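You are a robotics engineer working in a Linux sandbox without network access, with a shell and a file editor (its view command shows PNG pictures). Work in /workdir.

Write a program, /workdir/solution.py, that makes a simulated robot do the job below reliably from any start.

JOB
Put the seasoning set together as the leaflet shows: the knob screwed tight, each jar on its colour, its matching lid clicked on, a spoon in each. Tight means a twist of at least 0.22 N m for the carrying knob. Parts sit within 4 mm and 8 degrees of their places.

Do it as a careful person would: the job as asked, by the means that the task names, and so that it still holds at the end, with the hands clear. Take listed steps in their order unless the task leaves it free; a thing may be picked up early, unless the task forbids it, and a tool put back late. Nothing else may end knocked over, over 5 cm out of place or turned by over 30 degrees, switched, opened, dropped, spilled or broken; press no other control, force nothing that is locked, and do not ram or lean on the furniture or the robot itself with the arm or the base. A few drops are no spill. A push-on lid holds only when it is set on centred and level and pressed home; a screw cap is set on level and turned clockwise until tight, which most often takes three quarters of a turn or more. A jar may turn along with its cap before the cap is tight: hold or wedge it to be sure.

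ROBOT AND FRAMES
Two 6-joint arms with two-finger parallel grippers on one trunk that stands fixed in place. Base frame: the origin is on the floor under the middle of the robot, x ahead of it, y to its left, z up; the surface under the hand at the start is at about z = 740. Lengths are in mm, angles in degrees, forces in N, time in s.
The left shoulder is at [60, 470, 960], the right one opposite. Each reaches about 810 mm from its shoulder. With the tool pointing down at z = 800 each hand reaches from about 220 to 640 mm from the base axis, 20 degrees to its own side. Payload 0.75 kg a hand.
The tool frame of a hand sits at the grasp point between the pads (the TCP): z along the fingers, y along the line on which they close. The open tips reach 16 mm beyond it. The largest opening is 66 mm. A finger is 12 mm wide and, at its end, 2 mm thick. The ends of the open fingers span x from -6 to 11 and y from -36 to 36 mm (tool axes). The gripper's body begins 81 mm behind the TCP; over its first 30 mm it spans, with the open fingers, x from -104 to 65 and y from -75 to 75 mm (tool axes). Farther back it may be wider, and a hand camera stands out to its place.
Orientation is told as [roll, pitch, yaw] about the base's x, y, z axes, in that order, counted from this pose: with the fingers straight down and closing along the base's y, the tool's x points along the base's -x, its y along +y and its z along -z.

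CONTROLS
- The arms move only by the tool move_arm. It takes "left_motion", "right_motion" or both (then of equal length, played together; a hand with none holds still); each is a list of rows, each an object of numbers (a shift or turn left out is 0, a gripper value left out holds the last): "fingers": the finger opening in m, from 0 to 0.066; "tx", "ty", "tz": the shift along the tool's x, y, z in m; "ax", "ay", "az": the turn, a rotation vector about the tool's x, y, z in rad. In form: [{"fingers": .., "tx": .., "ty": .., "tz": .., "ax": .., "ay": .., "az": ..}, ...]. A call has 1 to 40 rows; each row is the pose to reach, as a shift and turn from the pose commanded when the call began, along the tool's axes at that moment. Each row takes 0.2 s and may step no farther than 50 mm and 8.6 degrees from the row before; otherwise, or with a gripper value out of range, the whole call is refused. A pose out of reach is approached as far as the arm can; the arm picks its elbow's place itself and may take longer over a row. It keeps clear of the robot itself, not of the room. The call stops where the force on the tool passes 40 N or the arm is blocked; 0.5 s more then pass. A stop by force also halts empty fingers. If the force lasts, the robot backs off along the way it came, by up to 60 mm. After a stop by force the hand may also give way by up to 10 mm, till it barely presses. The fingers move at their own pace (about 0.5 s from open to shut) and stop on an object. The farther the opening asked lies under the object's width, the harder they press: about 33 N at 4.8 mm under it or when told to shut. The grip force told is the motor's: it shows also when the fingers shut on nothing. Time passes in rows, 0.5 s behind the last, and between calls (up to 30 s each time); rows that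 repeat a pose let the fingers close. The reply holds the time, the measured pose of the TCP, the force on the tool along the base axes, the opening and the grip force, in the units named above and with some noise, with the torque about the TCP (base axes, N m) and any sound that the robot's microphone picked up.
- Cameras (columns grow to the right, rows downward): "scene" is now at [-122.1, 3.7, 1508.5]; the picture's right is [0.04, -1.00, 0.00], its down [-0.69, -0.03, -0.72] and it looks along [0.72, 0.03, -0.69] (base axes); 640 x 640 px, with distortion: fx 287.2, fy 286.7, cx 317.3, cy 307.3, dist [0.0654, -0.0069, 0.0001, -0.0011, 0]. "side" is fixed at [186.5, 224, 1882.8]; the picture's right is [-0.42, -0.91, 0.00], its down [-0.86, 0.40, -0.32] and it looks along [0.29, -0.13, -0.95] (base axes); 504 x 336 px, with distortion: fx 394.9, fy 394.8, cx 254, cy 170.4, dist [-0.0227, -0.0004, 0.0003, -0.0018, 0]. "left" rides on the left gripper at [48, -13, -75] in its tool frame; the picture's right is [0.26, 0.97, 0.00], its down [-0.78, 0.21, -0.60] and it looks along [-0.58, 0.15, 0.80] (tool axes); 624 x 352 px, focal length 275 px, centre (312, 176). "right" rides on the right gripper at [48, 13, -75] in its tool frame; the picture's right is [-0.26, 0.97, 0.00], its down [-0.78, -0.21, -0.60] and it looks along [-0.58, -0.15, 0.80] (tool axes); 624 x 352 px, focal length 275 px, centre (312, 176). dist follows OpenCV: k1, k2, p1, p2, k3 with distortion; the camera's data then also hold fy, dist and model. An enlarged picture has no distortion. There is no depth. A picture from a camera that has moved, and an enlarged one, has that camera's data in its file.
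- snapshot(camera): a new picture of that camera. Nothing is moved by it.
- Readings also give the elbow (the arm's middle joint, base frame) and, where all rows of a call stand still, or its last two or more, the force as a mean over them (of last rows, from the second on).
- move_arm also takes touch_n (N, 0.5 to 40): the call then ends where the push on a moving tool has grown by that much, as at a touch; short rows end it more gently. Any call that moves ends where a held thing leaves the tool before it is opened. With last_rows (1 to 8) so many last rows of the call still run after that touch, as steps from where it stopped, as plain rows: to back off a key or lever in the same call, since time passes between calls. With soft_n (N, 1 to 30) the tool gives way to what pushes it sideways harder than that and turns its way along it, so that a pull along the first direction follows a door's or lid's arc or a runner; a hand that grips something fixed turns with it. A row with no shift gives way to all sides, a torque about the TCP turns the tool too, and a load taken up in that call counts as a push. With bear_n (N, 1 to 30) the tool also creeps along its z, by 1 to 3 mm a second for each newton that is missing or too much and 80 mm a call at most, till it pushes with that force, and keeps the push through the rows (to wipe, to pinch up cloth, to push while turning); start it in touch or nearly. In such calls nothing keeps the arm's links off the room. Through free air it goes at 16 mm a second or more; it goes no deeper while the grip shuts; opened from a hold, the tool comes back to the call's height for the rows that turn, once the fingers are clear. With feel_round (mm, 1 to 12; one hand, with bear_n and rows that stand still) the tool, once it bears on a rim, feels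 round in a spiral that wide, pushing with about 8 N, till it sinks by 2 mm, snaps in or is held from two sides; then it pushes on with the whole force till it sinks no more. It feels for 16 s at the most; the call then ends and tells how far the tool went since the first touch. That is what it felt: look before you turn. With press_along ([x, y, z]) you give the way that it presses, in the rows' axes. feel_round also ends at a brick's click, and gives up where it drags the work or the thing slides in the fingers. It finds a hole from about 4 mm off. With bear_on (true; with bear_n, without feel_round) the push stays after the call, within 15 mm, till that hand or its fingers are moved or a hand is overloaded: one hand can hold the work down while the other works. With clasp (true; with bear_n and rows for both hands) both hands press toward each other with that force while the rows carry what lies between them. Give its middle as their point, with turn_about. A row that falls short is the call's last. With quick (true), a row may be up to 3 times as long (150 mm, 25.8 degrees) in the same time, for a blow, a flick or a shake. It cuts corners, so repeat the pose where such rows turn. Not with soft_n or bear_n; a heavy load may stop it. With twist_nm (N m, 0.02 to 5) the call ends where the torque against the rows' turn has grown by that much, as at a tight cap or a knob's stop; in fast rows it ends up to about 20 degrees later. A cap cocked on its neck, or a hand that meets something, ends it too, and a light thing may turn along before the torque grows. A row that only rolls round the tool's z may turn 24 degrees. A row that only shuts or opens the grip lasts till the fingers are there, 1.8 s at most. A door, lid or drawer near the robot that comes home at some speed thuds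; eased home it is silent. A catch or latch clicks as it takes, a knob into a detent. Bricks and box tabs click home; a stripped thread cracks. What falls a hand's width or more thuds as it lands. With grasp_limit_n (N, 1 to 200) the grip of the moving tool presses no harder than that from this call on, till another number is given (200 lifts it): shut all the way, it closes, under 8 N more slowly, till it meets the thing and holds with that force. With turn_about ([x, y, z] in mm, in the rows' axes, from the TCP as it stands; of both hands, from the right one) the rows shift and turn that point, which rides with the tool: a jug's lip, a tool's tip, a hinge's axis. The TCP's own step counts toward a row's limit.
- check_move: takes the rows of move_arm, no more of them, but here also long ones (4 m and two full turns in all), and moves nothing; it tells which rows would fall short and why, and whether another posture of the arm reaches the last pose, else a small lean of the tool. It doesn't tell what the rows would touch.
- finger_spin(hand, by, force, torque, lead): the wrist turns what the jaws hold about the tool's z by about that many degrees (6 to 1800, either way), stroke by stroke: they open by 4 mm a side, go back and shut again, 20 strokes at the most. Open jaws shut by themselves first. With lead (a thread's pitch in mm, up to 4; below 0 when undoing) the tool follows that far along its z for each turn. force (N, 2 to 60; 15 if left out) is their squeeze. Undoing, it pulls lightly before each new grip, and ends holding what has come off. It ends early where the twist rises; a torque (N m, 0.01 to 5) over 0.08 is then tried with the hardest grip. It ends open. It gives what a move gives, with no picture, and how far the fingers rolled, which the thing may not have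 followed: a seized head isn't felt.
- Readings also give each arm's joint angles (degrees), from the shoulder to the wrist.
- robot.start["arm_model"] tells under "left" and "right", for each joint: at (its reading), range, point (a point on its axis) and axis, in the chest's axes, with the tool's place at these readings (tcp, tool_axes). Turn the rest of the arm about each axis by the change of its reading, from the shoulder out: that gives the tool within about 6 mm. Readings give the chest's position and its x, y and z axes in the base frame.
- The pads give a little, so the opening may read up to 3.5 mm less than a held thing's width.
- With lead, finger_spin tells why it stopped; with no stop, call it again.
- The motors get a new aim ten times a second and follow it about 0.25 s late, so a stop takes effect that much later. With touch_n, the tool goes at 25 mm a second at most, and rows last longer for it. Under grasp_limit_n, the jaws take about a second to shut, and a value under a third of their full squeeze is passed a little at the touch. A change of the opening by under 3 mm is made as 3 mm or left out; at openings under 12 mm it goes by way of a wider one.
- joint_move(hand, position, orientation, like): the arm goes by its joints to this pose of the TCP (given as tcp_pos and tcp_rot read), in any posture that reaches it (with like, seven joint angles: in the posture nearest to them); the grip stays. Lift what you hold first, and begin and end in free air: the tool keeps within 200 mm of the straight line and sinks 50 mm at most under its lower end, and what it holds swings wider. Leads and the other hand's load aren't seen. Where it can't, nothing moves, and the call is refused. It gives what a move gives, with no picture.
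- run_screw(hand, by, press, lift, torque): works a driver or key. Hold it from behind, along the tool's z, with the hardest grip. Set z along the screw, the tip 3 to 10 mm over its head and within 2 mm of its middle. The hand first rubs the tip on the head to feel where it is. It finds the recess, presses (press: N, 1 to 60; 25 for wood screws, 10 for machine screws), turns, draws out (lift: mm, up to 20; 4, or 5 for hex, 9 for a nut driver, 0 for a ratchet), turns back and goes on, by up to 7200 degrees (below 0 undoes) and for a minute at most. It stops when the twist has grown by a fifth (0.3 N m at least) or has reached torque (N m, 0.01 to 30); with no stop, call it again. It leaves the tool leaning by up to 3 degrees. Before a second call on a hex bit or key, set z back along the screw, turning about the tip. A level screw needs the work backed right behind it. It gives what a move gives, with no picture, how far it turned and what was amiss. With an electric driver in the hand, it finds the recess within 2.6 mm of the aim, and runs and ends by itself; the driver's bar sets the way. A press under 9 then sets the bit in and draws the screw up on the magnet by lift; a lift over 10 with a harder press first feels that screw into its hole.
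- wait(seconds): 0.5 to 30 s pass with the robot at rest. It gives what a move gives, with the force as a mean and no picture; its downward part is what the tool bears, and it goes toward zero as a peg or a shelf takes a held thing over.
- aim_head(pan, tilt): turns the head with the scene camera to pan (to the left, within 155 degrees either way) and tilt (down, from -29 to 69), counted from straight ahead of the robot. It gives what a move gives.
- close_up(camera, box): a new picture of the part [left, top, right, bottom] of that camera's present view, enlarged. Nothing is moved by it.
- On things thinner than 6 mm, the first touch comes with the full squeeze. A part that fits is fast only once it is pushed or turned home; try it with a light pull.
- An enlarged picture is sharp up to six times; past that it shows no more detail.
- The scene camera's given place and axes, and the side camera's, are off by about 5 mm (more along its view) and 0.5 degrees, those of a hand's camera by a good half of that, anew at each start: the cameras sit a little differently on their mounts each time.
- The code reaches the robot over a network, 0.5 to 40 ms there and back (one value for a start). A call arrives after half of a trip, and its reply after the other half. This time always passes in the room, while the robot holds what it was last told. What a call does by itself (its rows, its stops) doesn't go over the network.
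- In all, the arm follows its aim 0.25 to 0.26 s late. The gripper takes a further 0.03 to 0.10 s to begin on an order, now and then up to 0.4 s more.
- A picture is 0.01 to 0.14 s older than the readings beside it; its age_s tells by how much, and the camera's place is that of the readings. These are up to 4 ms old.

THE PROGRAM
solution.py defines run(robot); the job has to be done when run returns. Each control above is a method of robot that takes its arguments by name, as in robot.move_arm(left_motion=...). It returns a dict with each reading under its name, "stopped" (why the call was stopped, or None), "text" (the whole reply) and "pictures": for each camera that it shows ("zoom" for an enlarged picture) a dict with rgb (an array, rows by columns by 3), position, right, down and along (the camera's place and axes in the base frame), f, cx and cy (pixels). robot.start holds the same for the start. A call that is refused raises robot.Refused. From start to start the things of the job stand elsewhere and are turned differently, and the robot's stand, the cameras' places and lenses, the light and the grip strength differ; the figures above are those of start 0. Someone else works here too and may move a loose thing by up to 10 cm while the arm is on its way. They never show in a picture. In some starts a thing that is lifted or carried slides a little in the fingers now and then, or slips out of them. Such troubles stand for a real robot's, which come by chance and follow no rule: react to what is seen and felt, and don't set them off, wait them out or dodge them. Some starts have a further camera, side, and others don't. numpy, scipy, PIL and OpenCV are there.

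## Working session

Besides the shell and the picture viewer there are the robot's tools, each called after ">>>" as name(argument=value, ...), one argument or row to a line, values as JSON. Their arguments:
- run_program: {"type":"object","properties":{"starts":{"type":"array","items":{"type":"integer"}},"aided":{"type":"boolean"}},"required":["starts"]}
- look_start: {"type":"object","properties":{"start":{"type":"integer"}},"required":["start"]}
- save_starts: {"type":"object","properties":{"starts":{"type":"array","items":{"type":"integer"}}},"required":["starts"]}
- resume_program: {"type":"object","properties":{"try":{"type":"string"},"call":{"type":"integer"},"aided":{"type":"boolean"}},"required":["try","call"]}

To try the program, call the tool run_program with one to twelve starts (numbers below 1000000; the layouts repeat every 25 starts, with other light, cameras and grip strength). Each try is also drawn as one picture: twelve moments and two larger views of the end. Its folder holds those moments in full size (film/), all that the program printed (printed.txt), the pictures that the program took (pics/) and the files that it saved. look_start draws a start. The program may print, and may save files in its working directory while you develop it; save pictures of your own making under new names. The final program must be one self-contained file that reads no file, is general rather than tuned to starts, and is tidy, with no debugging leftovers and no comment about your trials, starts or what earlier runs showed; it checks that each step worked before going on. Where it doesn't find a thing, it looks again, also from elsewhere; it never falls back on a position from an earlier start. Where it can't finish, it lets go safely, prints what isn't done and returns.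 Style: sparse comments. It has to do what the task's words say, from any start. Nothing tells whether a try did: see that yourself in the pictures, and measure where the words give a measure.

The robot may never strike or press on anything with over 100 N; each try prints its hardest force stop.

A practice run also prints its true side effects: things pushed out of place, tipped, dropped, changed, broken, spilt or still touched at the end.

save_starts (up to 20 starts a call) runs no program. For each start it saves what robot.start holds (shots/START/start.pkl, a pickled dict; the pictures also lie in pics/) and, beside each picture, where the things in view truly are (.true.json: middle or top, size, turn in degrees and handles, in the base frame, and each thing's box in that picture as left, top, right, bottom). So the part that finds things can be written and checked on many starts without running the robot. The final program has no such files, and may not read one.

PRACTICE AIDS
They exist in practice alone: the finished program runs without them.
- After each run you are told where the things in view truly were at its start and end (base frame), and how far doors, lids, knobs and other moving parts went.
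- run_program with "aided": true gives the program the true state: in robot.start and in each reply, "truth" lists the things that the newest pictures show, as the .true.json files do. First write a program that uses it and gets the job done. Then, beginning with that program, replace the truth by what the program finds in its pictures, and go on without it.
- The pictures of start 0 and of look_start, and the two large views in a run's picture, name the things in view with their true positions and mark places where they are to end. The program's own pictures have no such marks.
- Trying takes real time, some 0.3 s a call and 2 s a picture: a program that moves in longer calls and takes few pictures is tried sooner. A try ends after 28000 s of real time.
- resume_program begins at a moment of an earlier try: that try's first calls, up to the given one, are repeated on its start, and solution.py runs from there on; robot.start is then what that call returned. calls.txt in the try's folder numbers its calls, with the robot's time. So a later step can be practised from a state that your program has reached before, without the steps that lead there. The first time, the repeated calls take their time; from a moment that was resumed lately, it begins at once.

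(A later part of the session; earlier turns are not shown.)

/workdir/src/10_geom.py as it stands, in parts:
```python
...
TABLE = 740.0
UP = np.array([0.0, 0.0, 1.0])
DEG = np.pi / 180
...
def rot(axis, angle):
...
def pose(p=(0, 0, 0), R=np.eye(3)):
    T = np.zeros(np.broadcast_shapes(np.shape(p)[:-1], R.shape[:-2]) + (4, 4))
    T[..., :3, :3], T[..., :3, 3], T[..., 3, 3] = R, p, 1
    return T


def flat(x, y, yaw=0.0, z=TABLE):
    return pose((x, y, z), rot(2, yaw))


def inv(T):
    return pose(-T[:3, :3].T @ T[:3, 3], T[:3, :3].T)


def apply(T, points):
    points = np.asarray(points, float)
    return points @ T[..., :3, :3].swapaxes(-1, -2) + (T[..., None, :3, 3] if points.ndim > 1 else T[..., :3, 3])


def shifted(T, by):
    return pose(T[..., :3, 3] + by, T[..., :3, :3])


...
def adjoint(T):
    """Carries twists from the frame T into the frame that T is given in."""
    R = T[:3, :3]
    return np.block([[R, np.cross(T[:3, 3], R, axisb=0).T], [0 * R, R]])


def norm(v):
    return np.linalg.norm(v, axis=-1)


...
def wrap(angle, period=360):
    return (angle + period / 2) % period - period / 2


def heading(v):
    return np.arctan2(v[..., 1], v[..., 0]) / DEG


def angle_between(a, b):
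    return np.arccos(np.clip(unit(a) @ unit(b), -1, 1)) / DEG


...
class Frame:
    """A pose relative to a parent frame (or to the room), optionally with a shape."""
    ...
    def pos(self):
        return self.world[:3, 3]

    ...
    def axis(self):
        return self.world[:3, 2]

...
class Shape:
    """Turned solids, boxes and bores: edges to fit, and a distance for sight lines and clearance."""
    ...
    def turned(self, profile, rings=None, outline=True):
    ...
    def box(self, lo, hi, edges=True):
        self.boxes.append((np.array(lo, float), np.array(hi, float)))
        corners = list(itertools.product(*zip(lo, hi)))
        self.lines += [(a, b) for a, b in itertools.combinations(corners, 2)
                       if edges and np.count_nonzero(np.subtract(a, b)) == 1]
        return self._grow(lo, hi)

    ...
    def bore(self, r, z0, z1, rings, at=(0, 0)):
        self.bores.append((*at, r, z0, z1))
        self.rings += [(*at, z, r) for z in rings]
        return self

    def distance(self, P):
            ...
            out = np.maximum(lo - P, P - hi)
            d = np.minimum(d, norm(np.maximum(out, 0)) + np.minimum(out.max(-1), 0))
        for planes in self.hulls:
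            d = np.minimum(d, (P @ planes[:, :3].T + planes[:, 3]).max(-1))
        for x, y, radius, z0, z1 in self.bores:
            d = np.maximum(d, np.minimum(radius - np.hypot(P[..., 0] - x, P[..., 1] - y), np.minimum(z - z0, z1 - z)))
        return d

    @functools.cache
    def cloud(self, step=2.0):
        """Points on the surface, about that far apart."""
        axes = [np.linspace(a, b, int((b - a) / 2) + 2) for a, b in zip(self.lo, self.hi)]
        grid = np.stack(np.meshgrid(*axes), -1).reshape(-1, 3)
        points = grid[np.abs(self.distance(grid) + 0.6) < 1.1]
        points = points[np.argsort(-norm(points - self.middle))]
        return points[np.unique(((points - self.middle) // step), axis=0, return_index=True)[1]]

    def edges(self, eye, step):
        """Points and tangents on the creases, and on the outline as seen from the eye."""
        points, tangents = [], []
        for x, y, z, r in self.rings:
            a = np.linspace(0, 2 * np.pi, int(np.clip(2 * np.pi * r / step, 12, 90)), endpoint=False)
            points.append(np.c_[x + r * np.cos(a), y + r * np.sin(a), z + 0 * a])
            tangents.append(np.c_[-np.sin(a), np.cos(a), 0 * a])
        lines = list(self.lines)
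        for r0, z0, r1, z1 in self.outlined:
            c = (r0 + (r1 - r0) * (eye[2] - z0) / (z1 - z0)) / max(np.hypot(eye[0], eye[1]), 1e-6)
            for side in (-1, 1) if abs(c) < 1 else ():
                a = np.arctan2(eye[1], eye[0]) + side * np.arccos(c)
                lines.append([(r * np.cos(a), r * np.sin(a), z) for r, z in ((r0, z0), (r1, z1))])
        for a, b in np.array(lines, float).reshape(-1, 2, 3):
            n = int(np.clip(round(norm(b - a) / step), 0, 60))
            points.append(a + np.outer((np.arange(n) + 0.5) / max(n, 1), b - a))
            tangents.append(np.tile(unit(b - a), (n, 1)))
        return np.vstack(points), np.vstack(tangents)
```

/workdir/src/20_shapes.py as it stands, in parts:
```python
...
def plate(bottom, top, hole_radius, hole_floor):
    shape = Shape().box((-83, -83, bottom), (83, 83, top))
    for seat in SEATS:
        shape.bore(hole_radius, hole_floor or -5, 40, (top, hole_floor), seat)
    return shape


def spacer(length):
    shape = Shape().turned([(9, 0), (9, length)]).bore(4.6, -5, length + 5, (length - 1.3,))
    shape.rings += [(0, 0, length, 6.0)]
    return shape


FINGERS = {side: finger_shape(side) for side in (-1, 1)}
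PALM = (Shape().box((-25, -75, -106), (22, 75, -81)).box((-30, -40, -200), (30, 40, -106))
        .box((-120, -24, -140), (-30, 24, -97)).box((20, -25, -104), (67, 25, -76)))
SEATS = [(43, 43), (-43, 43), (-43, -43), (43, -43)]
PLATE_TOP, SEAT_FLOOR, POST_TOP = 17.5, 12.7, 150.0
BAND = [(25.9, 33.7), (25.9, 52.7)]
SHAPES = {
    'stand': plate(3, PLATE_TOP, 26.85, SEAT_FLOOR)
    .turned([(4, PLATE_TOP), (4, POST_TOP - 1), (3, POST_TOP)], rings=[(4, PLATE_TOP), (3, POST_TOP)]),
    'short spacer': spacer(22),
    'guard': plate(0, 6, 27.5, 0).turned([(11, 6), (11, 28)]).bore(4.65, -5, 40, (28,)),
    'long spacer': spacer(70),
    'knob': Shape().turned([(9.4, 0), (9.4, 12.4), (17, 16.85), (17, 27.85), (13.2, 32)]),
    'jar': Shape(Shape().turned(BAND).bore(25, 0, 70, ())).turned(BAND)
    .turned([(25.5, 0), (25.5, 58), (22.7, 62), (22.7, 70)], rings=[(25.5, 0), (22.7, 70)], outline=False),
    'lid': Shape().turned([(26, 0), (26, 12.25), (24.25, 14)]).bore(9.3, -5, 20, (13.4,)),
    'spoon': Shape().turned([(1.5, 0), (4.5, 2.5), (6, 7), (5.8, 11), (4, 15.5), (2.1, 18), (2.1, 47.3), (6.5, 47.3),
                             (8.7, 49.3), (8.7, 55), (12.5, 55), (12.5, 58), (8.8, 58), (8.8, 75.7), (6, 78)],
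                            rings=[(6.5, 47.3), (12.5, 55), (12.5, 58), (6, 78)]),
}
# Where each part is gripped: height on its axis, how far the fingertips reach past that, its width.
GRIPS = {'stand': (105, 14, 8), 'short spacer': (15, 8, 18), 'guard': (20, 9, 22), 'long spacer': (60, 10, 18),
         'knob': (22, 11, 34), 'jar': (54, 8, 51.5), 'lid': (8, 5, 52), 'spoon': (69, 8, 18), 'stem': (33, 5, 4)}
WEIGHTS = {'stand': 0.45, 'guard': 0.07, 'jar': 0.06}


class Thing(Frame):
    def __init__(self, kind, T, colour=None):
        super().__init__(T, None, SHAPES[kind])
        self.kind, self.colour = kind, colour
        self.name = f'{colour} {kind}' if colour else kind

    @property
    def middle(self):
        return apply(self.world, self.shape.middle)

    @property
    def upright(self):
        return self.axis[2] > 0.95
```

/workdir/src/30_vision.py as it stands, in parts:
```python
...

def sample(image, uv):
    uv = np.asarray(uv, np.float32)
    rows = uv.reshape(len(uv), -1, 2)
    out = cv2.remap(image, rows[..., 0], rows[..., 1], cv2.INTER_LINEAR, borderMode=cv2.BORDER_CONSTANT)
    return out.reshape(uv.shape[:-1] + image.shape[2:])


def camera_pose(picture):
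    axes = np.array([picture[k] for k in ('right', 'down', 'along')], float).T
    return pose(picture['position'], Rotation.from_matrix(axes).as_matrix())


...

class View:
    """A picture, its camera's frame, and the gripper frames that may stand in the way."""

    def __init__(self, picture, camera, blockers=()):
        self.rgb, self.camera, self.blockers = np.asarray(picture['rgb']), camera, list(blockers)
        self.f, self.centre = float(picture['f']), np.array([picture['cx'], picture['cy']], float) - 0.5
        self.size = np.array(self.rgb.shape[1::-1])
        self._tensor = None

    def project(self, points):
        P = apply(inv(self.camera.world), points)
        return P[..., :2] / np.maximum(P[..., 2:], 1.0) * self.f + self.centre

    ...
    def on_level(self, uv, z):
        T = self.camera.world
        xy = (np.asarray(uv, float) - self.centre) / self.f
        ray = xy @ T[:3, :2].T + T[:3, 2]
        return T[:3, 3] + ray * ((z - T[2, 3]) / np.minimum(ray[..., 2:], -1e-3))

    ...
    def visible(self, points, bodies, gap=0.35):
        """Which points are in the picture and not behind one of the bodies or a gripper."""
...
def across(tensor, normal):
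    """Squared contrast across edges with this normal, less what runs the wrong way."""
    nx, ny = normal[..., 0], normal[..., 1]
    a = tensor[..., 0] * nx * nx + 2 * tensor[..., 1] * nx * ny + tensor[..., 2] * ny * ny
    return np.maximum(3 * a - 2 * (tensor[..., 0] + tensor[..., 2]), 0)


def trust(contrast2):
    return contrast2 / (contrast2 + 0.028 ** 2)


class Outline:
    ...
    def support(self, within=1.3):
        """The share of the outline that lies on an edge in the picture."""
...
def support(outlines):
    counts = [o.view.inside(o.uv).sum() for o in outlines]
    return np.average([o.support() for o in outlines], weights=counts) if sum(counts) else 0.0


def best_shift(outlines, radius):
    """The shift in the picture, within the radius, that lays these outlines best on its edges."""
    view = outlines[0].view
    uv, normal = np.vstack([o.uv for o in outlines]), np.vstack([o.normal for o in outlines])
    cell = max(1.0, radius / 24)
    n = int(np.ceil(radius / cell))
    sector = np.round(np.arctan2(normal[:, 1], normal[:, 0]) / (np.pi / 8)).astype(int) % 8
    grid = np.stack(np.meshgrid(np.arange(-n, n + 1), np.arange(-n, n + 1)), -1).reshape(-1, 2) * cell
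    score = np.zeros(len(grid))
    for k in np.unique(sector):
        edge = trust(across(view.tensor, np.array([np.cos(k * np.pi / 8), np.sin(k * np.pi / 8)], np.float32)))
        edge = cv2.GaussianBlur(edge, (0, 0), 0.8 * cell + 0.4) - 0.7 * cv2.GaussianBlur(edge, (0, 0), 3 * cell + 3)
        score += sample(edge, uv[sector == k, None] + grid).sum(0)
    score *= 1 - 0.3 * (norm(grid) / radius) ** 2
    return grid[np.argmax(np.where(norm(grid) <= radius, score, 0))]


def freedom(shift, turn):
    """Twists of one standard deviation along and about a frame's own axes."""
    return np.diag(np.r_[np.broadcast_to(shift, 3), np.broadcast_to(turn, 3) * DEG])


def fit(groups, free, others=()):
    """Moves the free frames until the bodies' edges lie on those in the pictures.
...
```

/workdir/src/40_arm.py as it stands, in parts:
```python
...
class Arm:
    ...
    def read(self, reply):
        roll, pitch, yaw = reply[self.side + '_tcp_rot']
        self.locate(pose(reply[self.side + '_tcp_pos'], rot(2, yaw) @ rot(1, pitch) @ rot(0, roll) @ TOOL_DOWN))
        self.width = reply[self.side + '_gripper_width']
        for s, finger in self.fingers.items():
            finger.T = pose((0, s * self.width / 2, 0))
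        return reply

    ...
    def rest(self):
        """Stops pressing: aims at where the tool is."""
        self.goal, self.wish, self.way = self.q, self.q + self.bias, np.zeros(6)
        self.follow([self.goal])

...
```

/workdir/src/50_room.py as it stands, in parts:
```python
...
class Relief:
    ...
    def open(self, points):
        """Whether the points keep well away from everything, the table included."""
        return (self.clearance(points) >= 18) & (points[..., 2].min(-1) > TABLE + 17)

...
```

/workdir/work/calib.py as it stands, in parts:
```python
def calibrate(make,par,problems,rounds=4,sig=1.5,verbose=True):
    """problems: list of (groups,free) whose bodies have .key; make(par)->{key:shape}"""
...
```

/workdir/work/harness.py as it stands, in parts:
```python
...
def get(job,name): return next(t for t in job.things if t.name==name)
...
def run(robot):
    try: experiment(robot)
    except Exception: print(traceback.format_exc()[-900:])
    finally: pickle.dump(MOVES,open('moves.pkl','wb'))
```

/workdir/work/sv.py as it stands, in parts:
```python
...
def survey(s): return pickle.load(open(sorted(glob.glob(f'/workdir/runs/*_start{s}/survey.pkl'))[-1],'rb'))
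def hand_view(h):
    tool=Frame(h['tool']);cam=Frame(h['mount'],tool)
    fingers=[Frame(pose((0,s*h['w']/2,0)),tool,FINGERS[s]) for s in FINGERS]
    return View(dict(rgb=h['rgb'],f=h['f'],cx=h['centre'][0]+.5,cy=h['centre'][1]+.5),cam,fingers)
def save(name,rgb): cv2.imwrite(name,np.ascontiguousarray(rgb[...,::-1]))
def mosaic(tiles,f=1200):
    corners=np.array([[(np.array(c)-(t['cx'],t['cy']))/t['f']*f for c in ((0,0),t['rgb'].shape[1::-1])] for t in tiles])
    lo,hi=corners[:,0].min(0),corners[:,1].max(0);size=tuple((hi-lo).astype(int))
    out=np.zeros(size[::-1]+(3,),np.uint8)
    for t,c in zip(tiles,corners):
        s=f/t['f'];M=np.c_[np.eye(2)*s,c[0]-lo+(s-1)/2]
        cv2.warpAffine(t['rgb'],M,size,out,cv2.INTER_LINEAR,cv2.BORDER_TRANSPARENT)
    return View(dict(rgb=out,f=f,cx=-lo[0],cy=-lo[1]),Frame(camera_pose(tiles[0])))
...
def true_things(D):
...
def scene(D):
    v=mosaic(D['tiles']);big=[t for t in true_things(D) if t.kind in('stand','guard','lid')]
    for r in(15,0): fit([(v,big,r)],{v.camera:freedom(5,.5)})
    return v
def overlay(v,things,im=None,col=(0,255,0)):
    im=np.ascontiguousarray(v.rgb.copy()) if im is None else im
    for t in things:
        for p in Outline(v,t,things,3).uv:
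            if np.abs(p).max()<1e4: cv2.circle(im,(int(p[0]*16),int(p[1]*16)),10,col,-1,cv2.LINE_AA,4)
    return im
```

```bash
cd /workdir; python3 - <<'EOF'
s=open('src/20_shapes.py').read()
a=s.index("SEATS = [");
s=s[:a]+'''SEATS = [(43, 43), (-43, 43), (-43, -43), (43, -43)]
COLOURS = ('red', 'yellow', 'green', 'blue')
PLATE_TOP, SEAT_FLOOR, POST_TOP = 17.5, 12.7, 150.0
BAND = [(25.9, 33.7), (25.9, 52.7)]
SCOOP = [(1.5, 0), (4.5, 2.5), (6, 7), (5.8, 11), (4, 15.5), (2.1, 18), (2.1, 47.3)]
STOPPER = [(6.5, 47.3), (8.7, 49.3), (8.7, 55), (12.5, 55), (12.5, 58), (8.8, 58), (8.8, 75.7), (6, 78)]
SHAPES = {
    'stand': plate(3, PLATE_TOP, 26.85, SEAT_FLOOR)
    .turned([(4, PLATE_TOP), (4, POST_TOP - 1), (3, POST_TOP)], rings=[(4, PLATE_TOP), (3, POST_TOP)]),
    'short spacer': spacer(22),
    'guard': plate(0, 6, 27.5, 0).turned([(11, 6), (11, 28)]).bore(4.65, -5, 40, (28,)),
    'long spacer': spacer(70),
    'knob': Shape().turned([(9.4, 0), (9.4, 12.4), (17, 16.85), (17, 27.85), (13.2, 32)]),
    'jar': Shape(Shape().turned(BAND).bore(25, 0, 70, ())).turned(BAND)
    .turned([(25.5, 0), (25.5, 58), (22.7, 62), (22.7, 70)], rings=[(25.5, 0), (22.7, 70)], outline=False),
    'lid': Shape().turned([(26, 0), (26, 12.25), (24.25, 14)]).bore(9.3, -5, 20, (13.4,)),
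    'spoon': Shape().turned(SCOOP + STOPPER, rings=[(6.5, 47.3), (12.5, 55), (12.5, 58), (6, 78)]),
    'rack': Shape().box((-110, -27, 0), (110, 27, 75)),
    'peg board': Shape().box((-70, -25, 0), (70, 25, 8)),
}
# The colours that each kind shows, and where. Jars and lids show their own.
LOOKS = {'stand': {'wood': plate(12, PLATE_TOP, 26.85, 0), 'painted': functools.reduce(
             lambda shape, at: shape.box((at[0] - 17, at[1] - 17, 11), (at[0] + 17, at[1] + 17, 14)), SEATS, Shape())},
         'spoon': {'black': Shape().turned(STOPPER), 'white': Shape().turned(SCOOP)},
         'short spacer': {'steel': Shape().turned([(9, 0), (9, 22)])}, 'long spacer': {'black': spacer(70)}}
# The ways in which a kind may rest: its tilt, the height of its middle, and the turns to try.
LYING = {'short spacer': (90, 9, range(0, 180, 20)), 'long spacer': (90, 9, range(0, 180, 10)),
         'spoon': (101, 15.4, range(0, 360, 10))}
PERIODS = {'stand': 90, 'guard': 90, 'rack': 180, 'peg board': 180}
# Where each part is gripped: height on its axis, how far the fingertips reach past that, its width.
GRIPS = {'stand': (105, 14, 8), 'short spacer': (15, 8, 18), 'guard': (20, 9, 22), 'long spacer': (60, 10, 18),
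         'knob': (22, 11, 34), 'jar': (54, 8, 51.5), 'lid': (8, 5, 52), 'spoon': (69, 8, 18), 'stem': (33, 5, 4)}
WEIGHTS = {'stand': 0.45, 'guard': 0.07, 'jar': 0.06}


class Thing(Frame):
    def __init__(self, kind, T=None, colour=None):
        super().__init__(pose() if T is None else T, None, SHAPES[kind])
        self.kind, self.colour = kind, colour
        self.name = f'{colour} {kind}' if colour else kind
        self.looks = LOOKS.get(kind, {colour or 'wood': self.shape.opaque})

    @property
    def middle(self):
        return apply(self.world, self.shape.middle)

    @property
    def upright(self):
        return self.axis[2] > 0.95

    def stances(self):
        """The poses in which it may rest over the origin of a level surface."""
        poses = [flat(0, 0, yaw, 0) for yaw in range(0, PERIODS.get(self.kind, 1), 5)]
        tilt, height, turns = LYING.get(self.kind, (0, 0, ()))
        return poses + [pose(height * UP, rot(2, yaw) @ rot(1, tilt)) @ pose(-self.shape.middle) for yaw in turns]

    def unturned(self, basis):
        """The same freedom, without the turn that cannot be seen on a round part."""
        return basis if self.kind in PERIODS else basis * np.array([1, 1, 1, 1, 1, 0])[:, None]

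    def resting(self, shift=8.0):
        """How it may differ from where it is thought to rest."""
        loose = 1 + 3 * (self.kind == 'spoon') * (1 + 2 * self.upright)
        basis = freedom((shift, shift, 0.6 * loose), (0.3 * loose, 0.3 * loose, 0.8 * shift))
        return self.unturned(adjoint(inv(self.world) @ pose(self.middle)) @ basis)


'''
open('src/20_shapes.py','w').write(s)

s=open('src/10_geom.py').read()
s=s.replace('''    def edges(self, eye, step):''','''    @functools.cache
    def core_and_halo(self, count=60):
        """Scattered points inside the shape, and as many a little way outside it."""
        points = np.random.default_rng(0).uniform(self.lo - 10, self.hi + 10, (40000, 3))
        d = self.distance(points)
        beside = self.distance(points * (1, 1, 0) + self.middle * UP) > 4
        return points[d < 0][:count], points[(d > 4) & (d < 10) & beside][:count]

    def edges(self, eye, step):''')
open('src/10_geom.py','w').write(s)

s=open('src/30_vision.py').read()
s=s.replace('''        self._tensor = None

''','''
''').replace('''    @property
    def tensor(self):
        """Colour structure tensor of the picture's relative contrast."""
        if self._tensor is None:
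            image = cv2.GaussianBlur(self.rgb.astype(np.float32), (0, 0), 0.9)
            level = cv2.GaussianBlur(image.mean(2), (0, 0), 3.0) + 35
            gx, gy = (cv2.Scharr(image, -1, 1 - k, k) / (32 * level[..., None]) for k in (0, 1))
            self._tensor = np.dstack([(gx * gx).sum(2), (gx * gy).sum(2), (gy * gy).sum(2)])
        return self._tensor
''','''    @functools.cached_property
    def tensor(self):
        """Colour structure tensor of the picture's relative contrast."""
        image = blur(self.rgb, 0.9)
        level = blur(image.mean(2), 3.0) + 35
        gx, gy = (cv2.Scharr(image, -1, 1 - k, k) / (32 * level[..., None]) for k in (0, 1))
        return np.dstack([(gx * gx).sum(2), (gx * gy).sum(2), (gy * gy).sum(2)])

    @functools.cached_property
    def colours(self):
        """How surely each pixel shows each colour, judged against the table near it."""
        logs = np.log(blur(self.rgb, 0.8) + 6)
        tone = np.dstack([logs[..., 0] - logs[..., 1], logs[..., 1] - logs[..., 2], logs.mean(2)])
        size = tuple(self.size)
        small = cv2.resize(tone, (160, 160 * size[1] // size[0]), interpolation=cv2.INTER_NEAREST)
        grid = np.stack(np.meshgrid(*map(np.arange, small.shape[1::-1])), -1) * size[0] / 160
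        points = self.on_level(grid, TABLE)
        clear = self.visible(points.reshape(-1, 3), ()).reshape(grid.shape[:2])
        likely = clear & np.all(np.abs(points[..., :2] - (500, 30)) < (300, 570), -1)
        tones = np.vstack([small[likely], tone[size[1] // 4, size[0] // 2]]) / (1, 1, 8)
        table = tones[::7][np.argmax(cKDTree(tones).query_ball_point(tones[::7], 0.04, return_length=True))] * (1, 1, 8)
        for spread, reach in ((0.06, 8), (0.045, 4), (0.04, 3)):
            weight = (np.exp(-0.5 * norm((small - table) / (spread, spread, 0.3)) ** 2) * likely)[..., None]
            table = (blur(small * weight, reach) + 0.02 * table) / (blur(weight, reach)[..., None] + 0.02)
        a, b, light = np.moveaxis(tone - cv2.resize(table.astype(np.float32), size), -1, 0)
        hue, vivid = np.arctan2(b, a) / DEG, np.hypot(a, b)
        maps = {name: ramp(np.abs(wrap(hue - middle)), width + 8, width) * ramp(vivid, least, least + 0.15)
                for name, (middle, width, least) in HUES.items()}
        maps['painted'] = sum(maps[name] for name in COLOURS)
        maps['wood'] = maps['wood'] * (1 - maps['yellow'])
        maps['black'] = ramp(light, -0.55, -0.9) * ramp(vivid, 0.45, 0.3)
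        maps['white'] = ramp(b, -0.02, -0.06) * ramp(vivid, 0.25, 0.18) * ramp(light, -0.7, -0.45)
        maps['steel'] = np.maximum(maps['white'], ramp(light, -0.1, -0.3) * ramp(vivid, 0.2, 0.14))
        maps['table'] = ramp(vivid, 0.075, 0.045) * ramp(light, -1.0, -0.75)
        maps['clear'] = cv2.resize(cv2.erode(clear.astype(np.float32), np.ones((3, 3))), size) * (self.rgb.max(2) > 0)
        return {name: (image * maps['clear']).astype(np.float32) for name, image in maps.items()}
''')
s=s.replace('''def sample(image, uv):
    uv = np.asarray(uv, np.float32)
    rows = uv.reshape(len(uv), -1, 2)
    out = cv2.remap(image, rows[..., 0], rows[..., 1], cv2.INTER_LINEAR, borderMode=cv2.BORDER_CONSTANT)
    return out.reshape(uv.shape[:-1] + image.shape[2:])
''','''# Hue against the table, its half width, and the least strength.
HUES = {'red': (-2, 18, 0.2), 'yellow': (84, 14, 0.33), 'green': (142, 16, 0.17), 'blue': (-124, 18, 0.24),
        'wood': (57, 13, 0.1)}


def ramp(x, zero, one):
    return np.clip((x - zero) / (one - zero), 0, 1)


def blur(image, sigma):
    return cv2.GaussianBlur(image.astype(np.float32), (0, 0), sigma)


def sample(image, uv):
    count = np.size(uv) // 2
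    rows = np.resize(np.asarray(uv, np.float32), (count // 1024 + 1, 1024, 2))
    out = cv2.remap(image, rows, None, cv2.INTER_LINEAR, borderMode=cv2.BORDER_CONSTANT)
    return out.reshape((-1,) + image.shape[2:])[:count].reshape(np.shape(uv)[:-1] + image.shape[2:])
''')
s=s.replace("edge = cv2.GaussianBlur(edge, (0, 0), 0.8 * cell + 0.4) - 0.7 * cv2.GaussianBlur(edge, (0, 0), 3 * cell + 3)","edge = blur(edge, 0.8 * cell + 0.4) - 0.7 * blur(edge, 3 * cell + 3)")
s=s.replace('''class View:
''','''def mosaic(tiles, f=1200.0):
    """Joins enlarged parts of one camera's view into one picture."""
    corners = np.array([[(np.array(c) - (t['cx'], t['cy'])) * f / t['f'] for c in ((0, 0), t['rgb'].shape[1::-1])]
                        for t in tiles])
    lo = corners[:, 0].min(0)
    width, height = (corners[:, 1].max(0) - lo).astype(int)
    rgb = np.zeros((height, width, 3), np.uint8)
    for tile, corner in zip(tiles, corners[:, 0]):
        scale = f / tile['f']
        cv2.warpAffine(np.asarray(tile['rgb']), np.c_[np.eye(2) * scale, corner - lo + (scale - 1) / 2],
                       (width, height), rgb, cv2.INTER_LINEAR, cv2.BORDER_TRANSPARENT)
    return {'rgb': rgb, 'f': f, 'cx': -lo[0], 'cy': -lo[1]}


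class View:
''')
open('src/30_vision.py','w').write(s)
EOF
cat > src/35_search.py <<'EOF'
# ---------------------------------------------------------------- finding things

AREA = np.array([[170.0, -590.0], [790.0, 610.0]])


def shown(views, colour, points, others=None):
    """The share of each set of points that shows the colour, of those that are in sight."""
    found = seen = 0
    for view in views:
        uv = view.project(points)
        sight = 1 if others is None else view.visible(points, others, -1.0)
        found = found + (sample(view.colours[colour], uv) * sight).sum(-1)
        seen = seen + (sample(view.colours['clear'], uv) * sight).sum(-1)
    return found / (seen + 0.2 * points.shape[-2])


def likeness(views, thing, T, others=None):
    """How much more the thing's colours show on it than round it, were it at T."""
    return np.mean([sign * shown(views, colour, apply(T, points), others) for colour, shape in thing.looks.items()
                    for sign, points in zip((2, -1.4), shape.core_and_halo())], 0)


def overlap(thing, others):
    """How deep the thing reaches into any of the others."""
    points = apply(thing.world, thing.shape.cloud(max(thing.shape.radius / 8, 2.0)))
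    return -min([0.0] + [o.shape.distance(apply(inv(o.world), points)).min() for o in others
                         if norm(o.middle - thing.middle) < o.shape.radius + thing.shape.radius])


def refine(views, thing, others, shift=8.0):
    """Fits a resting thing to the views; tells how well its edges and colours then agree with them."""
    views = [v for v in views if sample(v.colours['clear'], v.project(apply(thing.world, thing.shape.cloud(15.0)))).any()]
    outlines, _ = fit([(v, [thing], shift) for v in views], {thing: thing.resting(shift)}, others)
    return float(np.sqrt(support(outlines) * max(likeness(views, thing, thing.world, others), 0)))


def search(views, thing, others, area=AREA):
    """Looks for the thing all over the area; leaves it at the best match and tells how good that is."""
    step = max(3.0, thing.shape.radius / 14)
    spots = np.stack(np.meshgrid(*(np.arange(a, b, step) for a, b in area.T), [TABLE]), -1).reshape(-1, 3)
    for board in others:
        if board.kind in ('peg board', 'guard') and thing.kind not in PERIODS:
            lo, hi = board.shape.boxes[0]
            spots[np.all(np.abs(apply(inv(board.world), spots)[:, :2]) < hi[:2], 1), 2] = board.pos[2] + hi[2]
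    colour, shape = next(iter(thing.looks.items()))
    core = shape.core_and_halo()[0]
    poses, scores, passed = [], [], {}
    for stance in thing.stances():
        stance = shifted(stance, -apply(stance, shape.middle) * (1, 1, 0))
        tilt = round(stance[2, 2], 2)
        if tilt not in passed:
            probes = apply(stance, core[:8]) + spots[:, None]
            passed[tilt] = spots[np.max([shown([v], colour, probes) for v in views], 0) > 0.2]
        poses.append(shifted(stance, passed[tilt]))
        scores.append(likeness(views, thing, poses[-1]))
    poses, scores = np.concatenate(poses), np.concatenate(scores)
    marks = apply(poses, thing.shape.middle + np.outer((-0.3, 0.3), UP) * thing.shape.hi[2]).reshape(-1, 6)
    rough = []
    while len(rough) < 40 and scores.max(initial=0) > 0.1:
        i = np.argmax(scores)
        scores[norm(marks - marks[i]) < 4 * step] = 0
        thing.T = poses[i]
        if overlap(thing, others) < 4 + step / 2:
            rough.append((likeness(views, thing, thing.T, others), thing.T))
    best = 0.0, thing.T
    rough.sort(key=lambda r: -r[0])
    for score, thing.T in rough[:5]:
        if score > 0.7 * rough[0][0]:
            score = refine(views, thing, others, 1.5 * step)
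            if score > best[0] and overlap(thing, others) < 5:
                best = score, thing.T
    score, thing.T = best
    return score


EOF
python3 - <<'EOF'
s=open('/workdir/work/sv.py').read()
a=s.index('def mosaic');b=s.index("NAMES=")
s=s[:a]+"def raw_scene(D): return View(mosaic(D['tiles']),Frame(camera_pose(D['tiles'][0])))\n"+s[b:]
s=s.replace("v=mosaic(D['tiles']);","v=raw_scene(D);")
open('/workdir/work/sv.py','w').write(s)
EOF
cat > /tmp/a.py <<'EOF'
exec(open('/workdir/work/sv.py').read());exec(open('/workdir/work/calib.py').read())
def make(p):
    g=p.get
    r=Shape().box((-g('l'),-g('w'),0),(g('l'),g('w'),g('h')))
    for k in(-1.5,-.5,.5,1.5): r.bore(g('r'),30,99,(g('h'),),(k*g('d'),0))
    return {'rack':r,'peg board':Shape().box((-g('pl'),-g('pw'),0),(g('pl'),g('pw'),g('ph')))}
par=dict(l=110,w=27,h=75,r=9.5,d=55,pl=70,pw=25,ph=8)
probs=[];SV=[]
for s in range(0,15,2):
    D=survey(s);v=scene(D);T=true_things(D);H=[hand_view(h) for h in D['hand'][-4:]]
    for k in('rack','peg board'):
        t=Thing(k);t0=time.time();sc=search([v],t,T);t.key=k;print(s,k,round(sc,2),t.pos,heading(t.T[:3,0]).round(),round(time.time()-t0,1));T.append(t)
        probs.append(([(x,[t],6) for x in [v]+H],{t:t.resting(),**{x.camera.parent:freedom(1.5,.3) for x in H}}));SV.append((v,t))
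pickle.dump([(v.rgb,) for v,t in SV],open('/tmp/x.pkl','wb'))
calibrate(make,par,probs,rounds=8,sig=5)
ims=[]
for v,t in SV[:8]:
    c=v.project(t.middle).astype(int);ims.append(cv2.getRectSubPix(overlay(v,[t]),(440,400),tuple(map(float,c))))
save('work/t.png',np.vstack([np.hstack(ims[i:i+4]) for i in range(0,8,4)]))
EOF
time python3 /tmp/a.py
```

```text
0 rack 0.41 [448.19 336.13 740.27] 7.0 1.4
0 peg board 0.84 [360.31 210.6  739.7 ] 90.0 1.7
2 rack 0.47 [483.05 437.58 740.23] 179.0 1.4
2 peg board 0.84 [310.12 259.7  739.67] 90.0 2.0
4 rack 0.52 [449.92 277.53 739.78] -180.0 1.6
4 peg board 0.87 [309.91 109.53 739.65] 90.0 2.2
6 rack 0.45 [466.89 367.35 739.74] 6.0 1.5
6 peg board 0.88 [259.94 210.01 739.58] 90.0 2.3
8 rack 0.52 [440.68 310.24 740.06] -177.0 1.5
8 peg board 0.87 [359.96 159.89 739.95] 90.0 2.1
10 rack 0.49 [550.81 279.83 739.74] 2.0 1.6
10 peg board 0.87 [284.2  123.86 740.  ] 87.0 2.5
12 rack 0.51 [449.3  277.12 739.86] 180.0 1.5
12 peg board 0.87 [310.   109.93 739.59] 90.0 2.2
14 rack 0.5 [449.76 327.47 739.62] 180.0 1.4
14 peg board 0.87 [310.27 159.95 739.79] 90.0 2.3
0 sup 0.683 16 {'l': 110.09, 'w': 28.56, 'h': 71.21, 'r': 9.04, 'd': 55.37, 'pl': 70.17, 'pw': 25.26, 'ph': 6.87}
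1 sup 0.73 16 {'l': 109.9, 'w': 29.5, 'h': 67.72, 'r': 8.97, 'd': 55.6, 'pl': 70.26, 'pw': 25.36, 'ph': 6.27}
2 sup 0.765 16 {'l': 109.65, 'w': 29.75, 'h': 65.21, 'r': 9.03, 'd': 55.69, 'pl': 70.3, 'pw': 25.41, 'ph': 5.91}
3 sup 0.794 16 {'l': 109.82, 'w': 29.87, 'h': 63.34, 'r': 9.06, 'd': 55.91, 'pl': 70.33, 'pw': 25.45, 'ph': 5.66}
4 sup 0.805 16 {'l': 110.03, 'w': 29.83, 'h': 62.08, 'r': 9.15, 'd': 56.09, 'pl': 69.95, 'pw': 25.1, 'ph': 7.05}
5 sup 0.814 16 {'l': 110.16, 'w': 29.84, 'h': 61.65, 'r': 9.15, 'd': 56.16, 'pl': 69.9, 'pw': 25.06, 'ph': 7.18}
6 sup 0.814 16 {'l': 110.1, 'w': 29.85, 'h': 61.59, 'r': 9.14, 'd': 56.09, 'pl': 69.89, 'pw': 25.06, 'ph': 7.17}
7 sup 0.813 16 {'l': 110.1, 'w': 29.85, 'h': 61.57, 'r': 9.14, 'd': 56.09, 'pl': 69.88, 'pw': 25.05, 'ph': 7.19}
sd {'l': 0.17, 'w': 0.05, 'h': 0.24, 'r': 0.07, 'd': 0.13, 'pl': 0.1, 'pw': 0.07, 'ph': 0.25}
real	1m9.638s
user	1m13.972s
sys	0m1.609s
```

View /workdir/work/t.png

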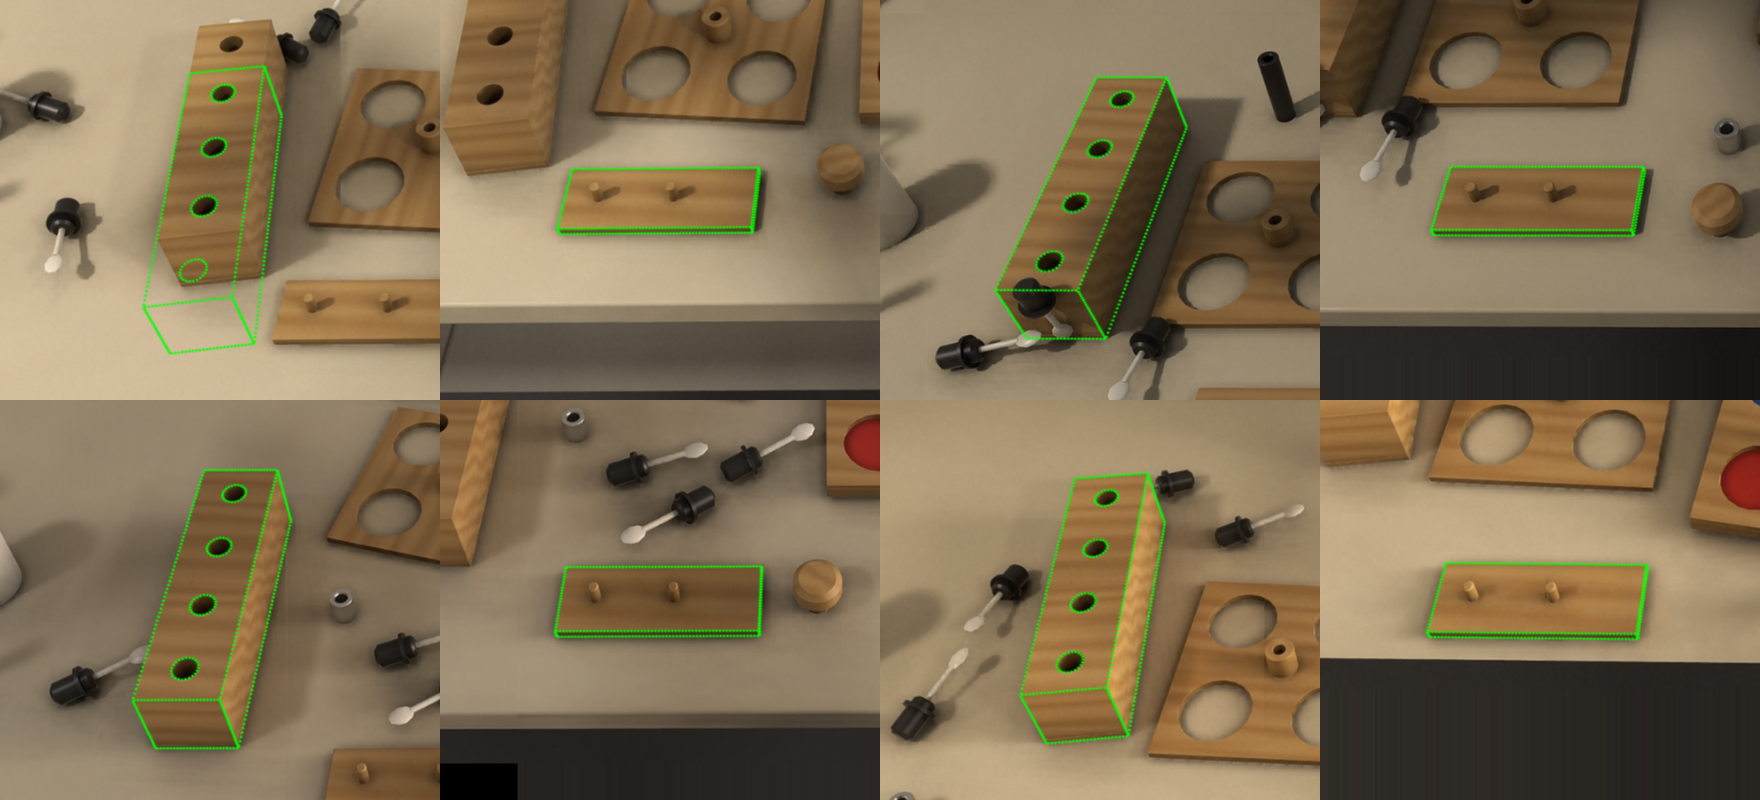

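```bash
cd /workdir; python3 - <<'EOF'
s=open('src/20_shapes.py').read()
s=s.replace("""    'rack': Shape().box((-110, -27, 0), (110, 27, 75)),
    'peg board': Shape().box((-70, -25, 0), (70, 25, 8)),
""","""    'rack': rack(),
    'peg board': pads(Shape().box((-70, -25, 0), (70, 25, 8)), [(x, 0) for x in (-45, -10, 10, 45)], 3.5, 8, 24),
""")
s=s.replace("""functools.reduce(
             lambda shape, at: shape.box((at[0] - 17, at[1] - 17, 11), (at[0] + 17, at[1] + 17, 14)), SEATS, Shape())},""","""pads(Shape(), SEATS, 17, 11, 14)},""")
s=s.replace("""FINGERS = {""","""def rack():
    shape = Shape().box((-110, -30, 0), (110, 30, 62))
    shape.rings += [(x, 0, 62, 9.1) for x in (-84, -28, 28, 84)]
    return shape


def pads(shape, places, half, bottom, top):
    for x, y in places:
        shape.box((x - half, y - half, bottom), (x + half, y + half, top), edges=False)
    return shape


FINGERS = {""")
open('src/20_shapes.py','w').write(s)
EOF
cat > work/det.py <<'EOF'
exec(open('/workdir/work/sv.py').read())
def wanted(): return [Thing(k) for k in('stand','rack','guard','peg board')]+[Thing(k,None,c) for k in('lid','jar') for c in COLOURS]+[Thing(k) for k in('knob','long spacer')+('spoon',)*4+('short spacer',)]
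for s in map(int,sys.argv[1:]):
    D=survey(s);v=scene(D);T=true_things(D);F=[];t0=time.time();line=[]
    for t in wanted():
        sc=search([v],t,F)
        c=[o for o in T if o.name==t.name];e=''
        if c:
            o=min(c,key=lambda o:norm(o.middle-t.middle));d=norm(o.middle-t.middle);a=angle_between(o.axis,t.axis)
            if t.kind.endswith('spacer'): a=min(a,180-a)
            if d>4 or a>6: e=f'!{d:.0f}/{a:.0f}'
        line.append(f'{sc*100:.0f}{e}')
        if sc>.3: F.append(t)
    print(s,' '.join(line),f'{time.time()-t0:.0f}s',flush=True)
    save(f'/tmp/det{s}.png',overlay(v,F)[:,250:-250])
EOF
export OMP_NUM_THREADS=1; python3 work/det.py 0 1 2 3 4 5 6 7 > /tmp/o1 2>&1 & python3 work/det.py 8 9 10 11 12 13 14 > /tmp/o2 2>&1; wait; cat /tmp/o1 /tmp/o2
```

```text
0 78 64 66 80 77 76 74 76 58 52 53 56 77 73 70 64 31!850/58 30!702/59 60 36s
1 76 66 66 83 77 78 74 74 57 29!264/0 61 53 80 74 69 68 64 62 58 32s
2 78 60 65 79 79 75 79 79 62 57 57 57 80 76 66 63 61 29!701/151 61 41s
3 79 63 67 76 79 78 79 79 63 51 58 51 71 72 73 70 68 53!32/99 64 37s
4 78 70 65 83 80 78 77 76 57 56 55 59 80 73 71 70 67 57 47!359/90 36s
5 78 75 67 80 77 75 79 78 63 55 56 55 79 77 72 71 70 64 64 28s
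6 78 48 65 82 80 77 78 78 52 30!214/0 26!170/0 54 76 64 67 66 61 24!827/17 64 37s
7 77 68 67 82 79 79 76 73 58 58 58 58 76 73 73 68 67 67 49!475/90 37s
8 78 69 66 83 75 75 76 77 61 54 56 57 73 75 70 67 61 58 50!366/90 44s
9 74 63 66 83 77 75 77 78 55 58 56 61 81 74 70 67 34!175/12 34!159/18 41!280/90 37s
10 79 63 66 82 77 76 74 74 57 57 60 52 76 72 75 71 57 31!726/39 63!265/90 36s
11 78 66 64 71 79 81 73 77 56 56 59 61 80 70 72 71 71 31!757/158 56 31s
12 78 68 65 83 75 81 74 78 64 56 58 55 79 74 71 71 36!838/144 36!810/145 49!280/0 35s
13 76 67 66 83 77 77 80 74 60 57 60 58 79 76 73 71 70 67 44!577/90 32s
14 77 67 65 83 76 74 77 76 59 54 60 55 76 75 71 67 36!234/41 35!806/158 44!342/90 34s
```

```bash
cd /workdir; cat > /tmp/a.py <<'EOF'
exec(open('/workdir/work/sv.py').read())
ims=[]
for s,name in((1,'yellow jar'),(6,'yellow jar'),(6,'green jar'),(4,'short spacer'),(7,'short spacer'),(10,'short spacer'),(12,'short spacer'),(13,'short spacer')):
    D=survey(s);v=scene(D);T=true_things(D);t=next(t for t in T if t.name==name);O=[o for o in T if o is not t]
    for k in('rack','peg board'): r=Thing(k);search([v],r,T);O.append(r)
    c=v.project(t.middle);m=v.colours[next(iter(t.looks))]
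    l=likeness([v],t,t.T);sc=refine([v],t,O,4)
    row=[cv2.getRectSubPix(x,(110,110),tuple(map(float,c))) for x in(overlay(v,[t]),np.dstack([(m*255).astype(np.uint8)]*3))]
    s2=search([v],t,O);c=v.project(t.middle);print(s,name,round(l,2),round(sc,2),'found',round(s2,2),t.pos)
    row+=[cv2.getRectSubPix(x,(110,110),tuple(map(float,c))) for x in(overlay(v,[t]),np.dstack([(m*255).astype(np.uint8)]*3))]
    ims.append(cv2.resize(np.vstack(row),None,fx=2,fy=2))
save('work/t.png',np.hstack(ims))
import cProfile,pstats
cProfile.run("search([v],Thing('spoon'),O);search([v],Thing('guard'),O);search([v],Thing('jar',None,'red'),O)",'/tmp/p');pstats.Stats('/tmp/p').sort_stats('tottime').print_stats(6)
EOF
python3 /tmp/a.py | cut -c1-150
```

```text
1 yellow jar 0.21 0.43 found 0.29 [ 268.81 -429.09  739.88]
6 yellow jar 0.25 0.43 found 0.3 [ 368.1  -339.11  739.87]
6 green jar 0.02 0.2 found 0.26 [ 277.42 -365.66  739.89]
4 short spacer 0.48 0.52 found 0.47 [346.18 533.59 748.95]
7 short spacer 0.44 0.56 found 0.49 [516.68 538.13 749.08]
10 short spacer 0.59 0.6 found 0.52 [459.96 537.98 749.04]
12 short spacer 0.46 0.52 found 0.48 [340.17 532.22 749.02]
13 short spacer 0.57 0.53 found 0.44 [319.17 587.   749.  ]
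Sat Dec 26 00:13:26 2026    /tmp/p

         441537 function calls (441273 primitive calls) in 5.487 seconds

   Ordered by: internal time
   List reduced from 271 to 6 due to restriction <6>

   ncalls  tottime  percall  cumtime  percall filename:lineno(function)
    13240    1.280    0.000    1.287    0.000 <string>:43(apply)
      994    1.056    0.001    1.678    0.002 <string>:375(project)
      128    0.851    0.007    0.851    0.007 {GaussianBlur}
     1136    0.476    0.000    0.476    0.000 {remap}
      104    0.378    0.004    0.378    0.004 <string>:448(across)
    20226    0.370    0.000    0.370    0.000 {method 'reduce' of 'numpy.ufunc' objects}
```

View /workdir/work/t.png

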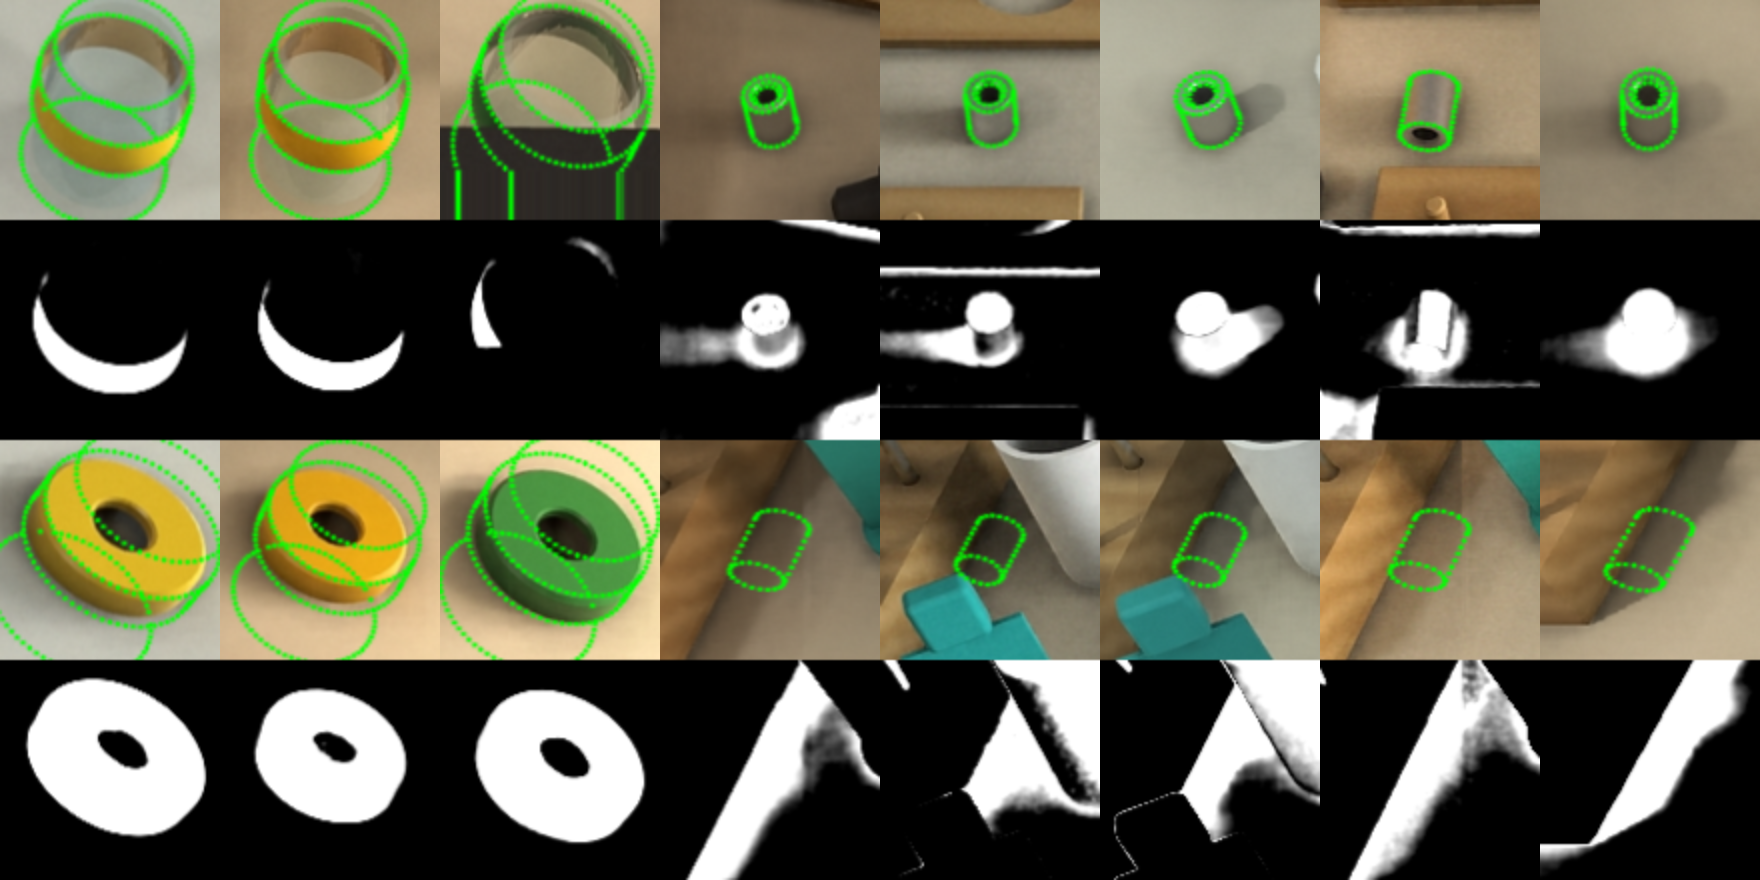

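```bash
cd /workdir; python3 - <<'EOF'
s=open('src/35_search.py').read()
a=s.index('def shown');b=s.index('def overlap')
s=s[:a]+'''def shown(views, colour, points, others=(), alike=()):
    """The share of the points that show the colour, of those not behind the others nor before what is alike."""
    found = seen = 0
    for view in views:
        uv, sight = view.project(points), 1
        if others:
            sight = view.visible(points, others, -1.0) & view.visible(view.on_level(uv, TABLE), alike, -1.5)
        found = found + (sample(view.colours[colour], uv) * sight).sum(-1)
        seen = seen + (sample(view.colours['clear'], uv) * sight).sum(-1)
    return found / (seen + 0.15 * points.shape[-2])


def likeness(views, thing, T, others=()):
    """How much more the thing's colours show on it than round it, were it at T."""
    total = 0
    for colour, shape in thing.looks.items():
        core, halo = (apply(T, points) for points in shape.core_and_halo())
        alike = [o for o in others if colour in o.looks or colour in COLOURS and o.kind == 'stand']
        total = total + shown(views, colour, core, others, alike) - 0.7 * shown(views, colour, halo, others, alike)
    return total / len(thing.looks)


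'''+s[b:]
open('src/35_search.py','w').write(s)
s=open('src/30_vision.py').read()
s=s.replace("        maps['steel'] = np.maximum(maps['white'], ramp(light, -0.1, -0.3) * ramp(vivid, 0.2, 0.14))\n","")
s=s.replace("""    score = np.zeros(len(grid))
    for k in np.unique(sector):
        edge = trust(across(view.tensor, np.array([np.cos(k * np.pi / 8), np.sin(k * np.pi / 8)], np.float32)))
""","""    score = np.zeros(len(grid))
    lo = np.clip(uv.min(0) - 1.4 * radius - 12, 0, view.size - 2).astype(int)
    hi = np.clip(uv.max(0) + 1.4 * radius + 12, lo + 2, view.size).astype(int)
    tensor = view.tensor[lo[1]:hi[1], lo[0]:hi[0]]
    for k in np.unique(sector):
        edge = trust(across(tensor, np.array([np.cos(k * np.pi / 8), np.sin(k * np.pi / 8)], np.float32)))
""").replace("score += sample(edge, uv[sector == k, None] + grid).sum(0)","score += sample(edge, uv[sector == k, None] - lo + grid).sum(0)")
open('src/30_vision.py','w').write(s)
s=open('src/20_shapes.py').read()
s=s.replace("""'short spacer': {'steel': Shape().turned([(9, 0), (9, 22)])}, 'long spacer': {'black': spacer(70)}}""","""'short spacer': {'white': Shape().turned([(8.5, 18), (8.5, 22)]).bore(4.6, 0, 30, ()),
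                          'black': Shape().turned([(3.5, 20), (3.5, 22)])},
         'long spacer': {'black': spacer(70)}}""")
s=s.replace("(90, 9, range(0, 180, 20))","(90, 9, range(0, 360, 20))")
open('src/20_shapes.py','w').write(s)
EOF
export OMP_NUM_THREADS=1; python3 work/det.py 0 1 2 3 4 5 6 7 > /tmp/o1 2>&1 & python3 work/det.py 8 9 10 11 12 13 14 > /tmp/o2 2>&1; wait; cat /tmp/o1 /tmp/o2
```

```text
0 80 66 68 82 79 77 76 78 59 53 54 57 79 75 71 66 32!850/58 31!702/59 73 24s
1 77 67 68 85 78 79 75 76 58 56 62 54 81 75 71 70 65 63 69 21s
2 79 61 66 81 81 77 81 81 63 59 58 58 82 78 67 64 63 30!701/151 71 34s
3 80 65 69 78 80 80 81 81 64 53 59 52 73 74 74 72 70 28!725/68 71 30s
4 80 72 66 85 82 80 79 78 59 57 57 60 82 75 73 71 69 59 70 27s
5 80 76 68 82 78 77 80 79 64 56 57 57 81 78 73 72 71 65 77 22s
6 79 49 67 84 81 79 80 80 53 55 13!511/0 55 78 66 69 67 62 25!867/140 73 27s
7 79 69 69 84 80 80 78 74 59 59 59 60 78 75 74 70 69 68 70 30s
8 79 70 68 85 76 76 77 78 62 55 57 58 75 77 71 68 63 60 67 32s
9 76 65 67 85 79 77 79 80 56 59 58 62 82 76 72 68 35!175/12 35!159/18 66 25s
10 81 64 68 84 79 78 76 75 58 58 61 53 77 74 76 72 59 31!726/39 70 26s
11 80 67 66 73 81 83 74 78 58 57 60 62 82 72 74 73 72 33!757/158 67 25s
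12 80 69 67 85 76 83 76 80 66 57 59 56 80 75 73 72 36!838/144 36!810/145 53 26s
13 78 69 68 85 79 78 82 76 61 58 61 59 83 77 75 73 72 69 66 24s
14 78 68 67 84 78 76 78 78 60 55 62 56 81 76 73 69 37!234/41 35!806/158 72 24s
```

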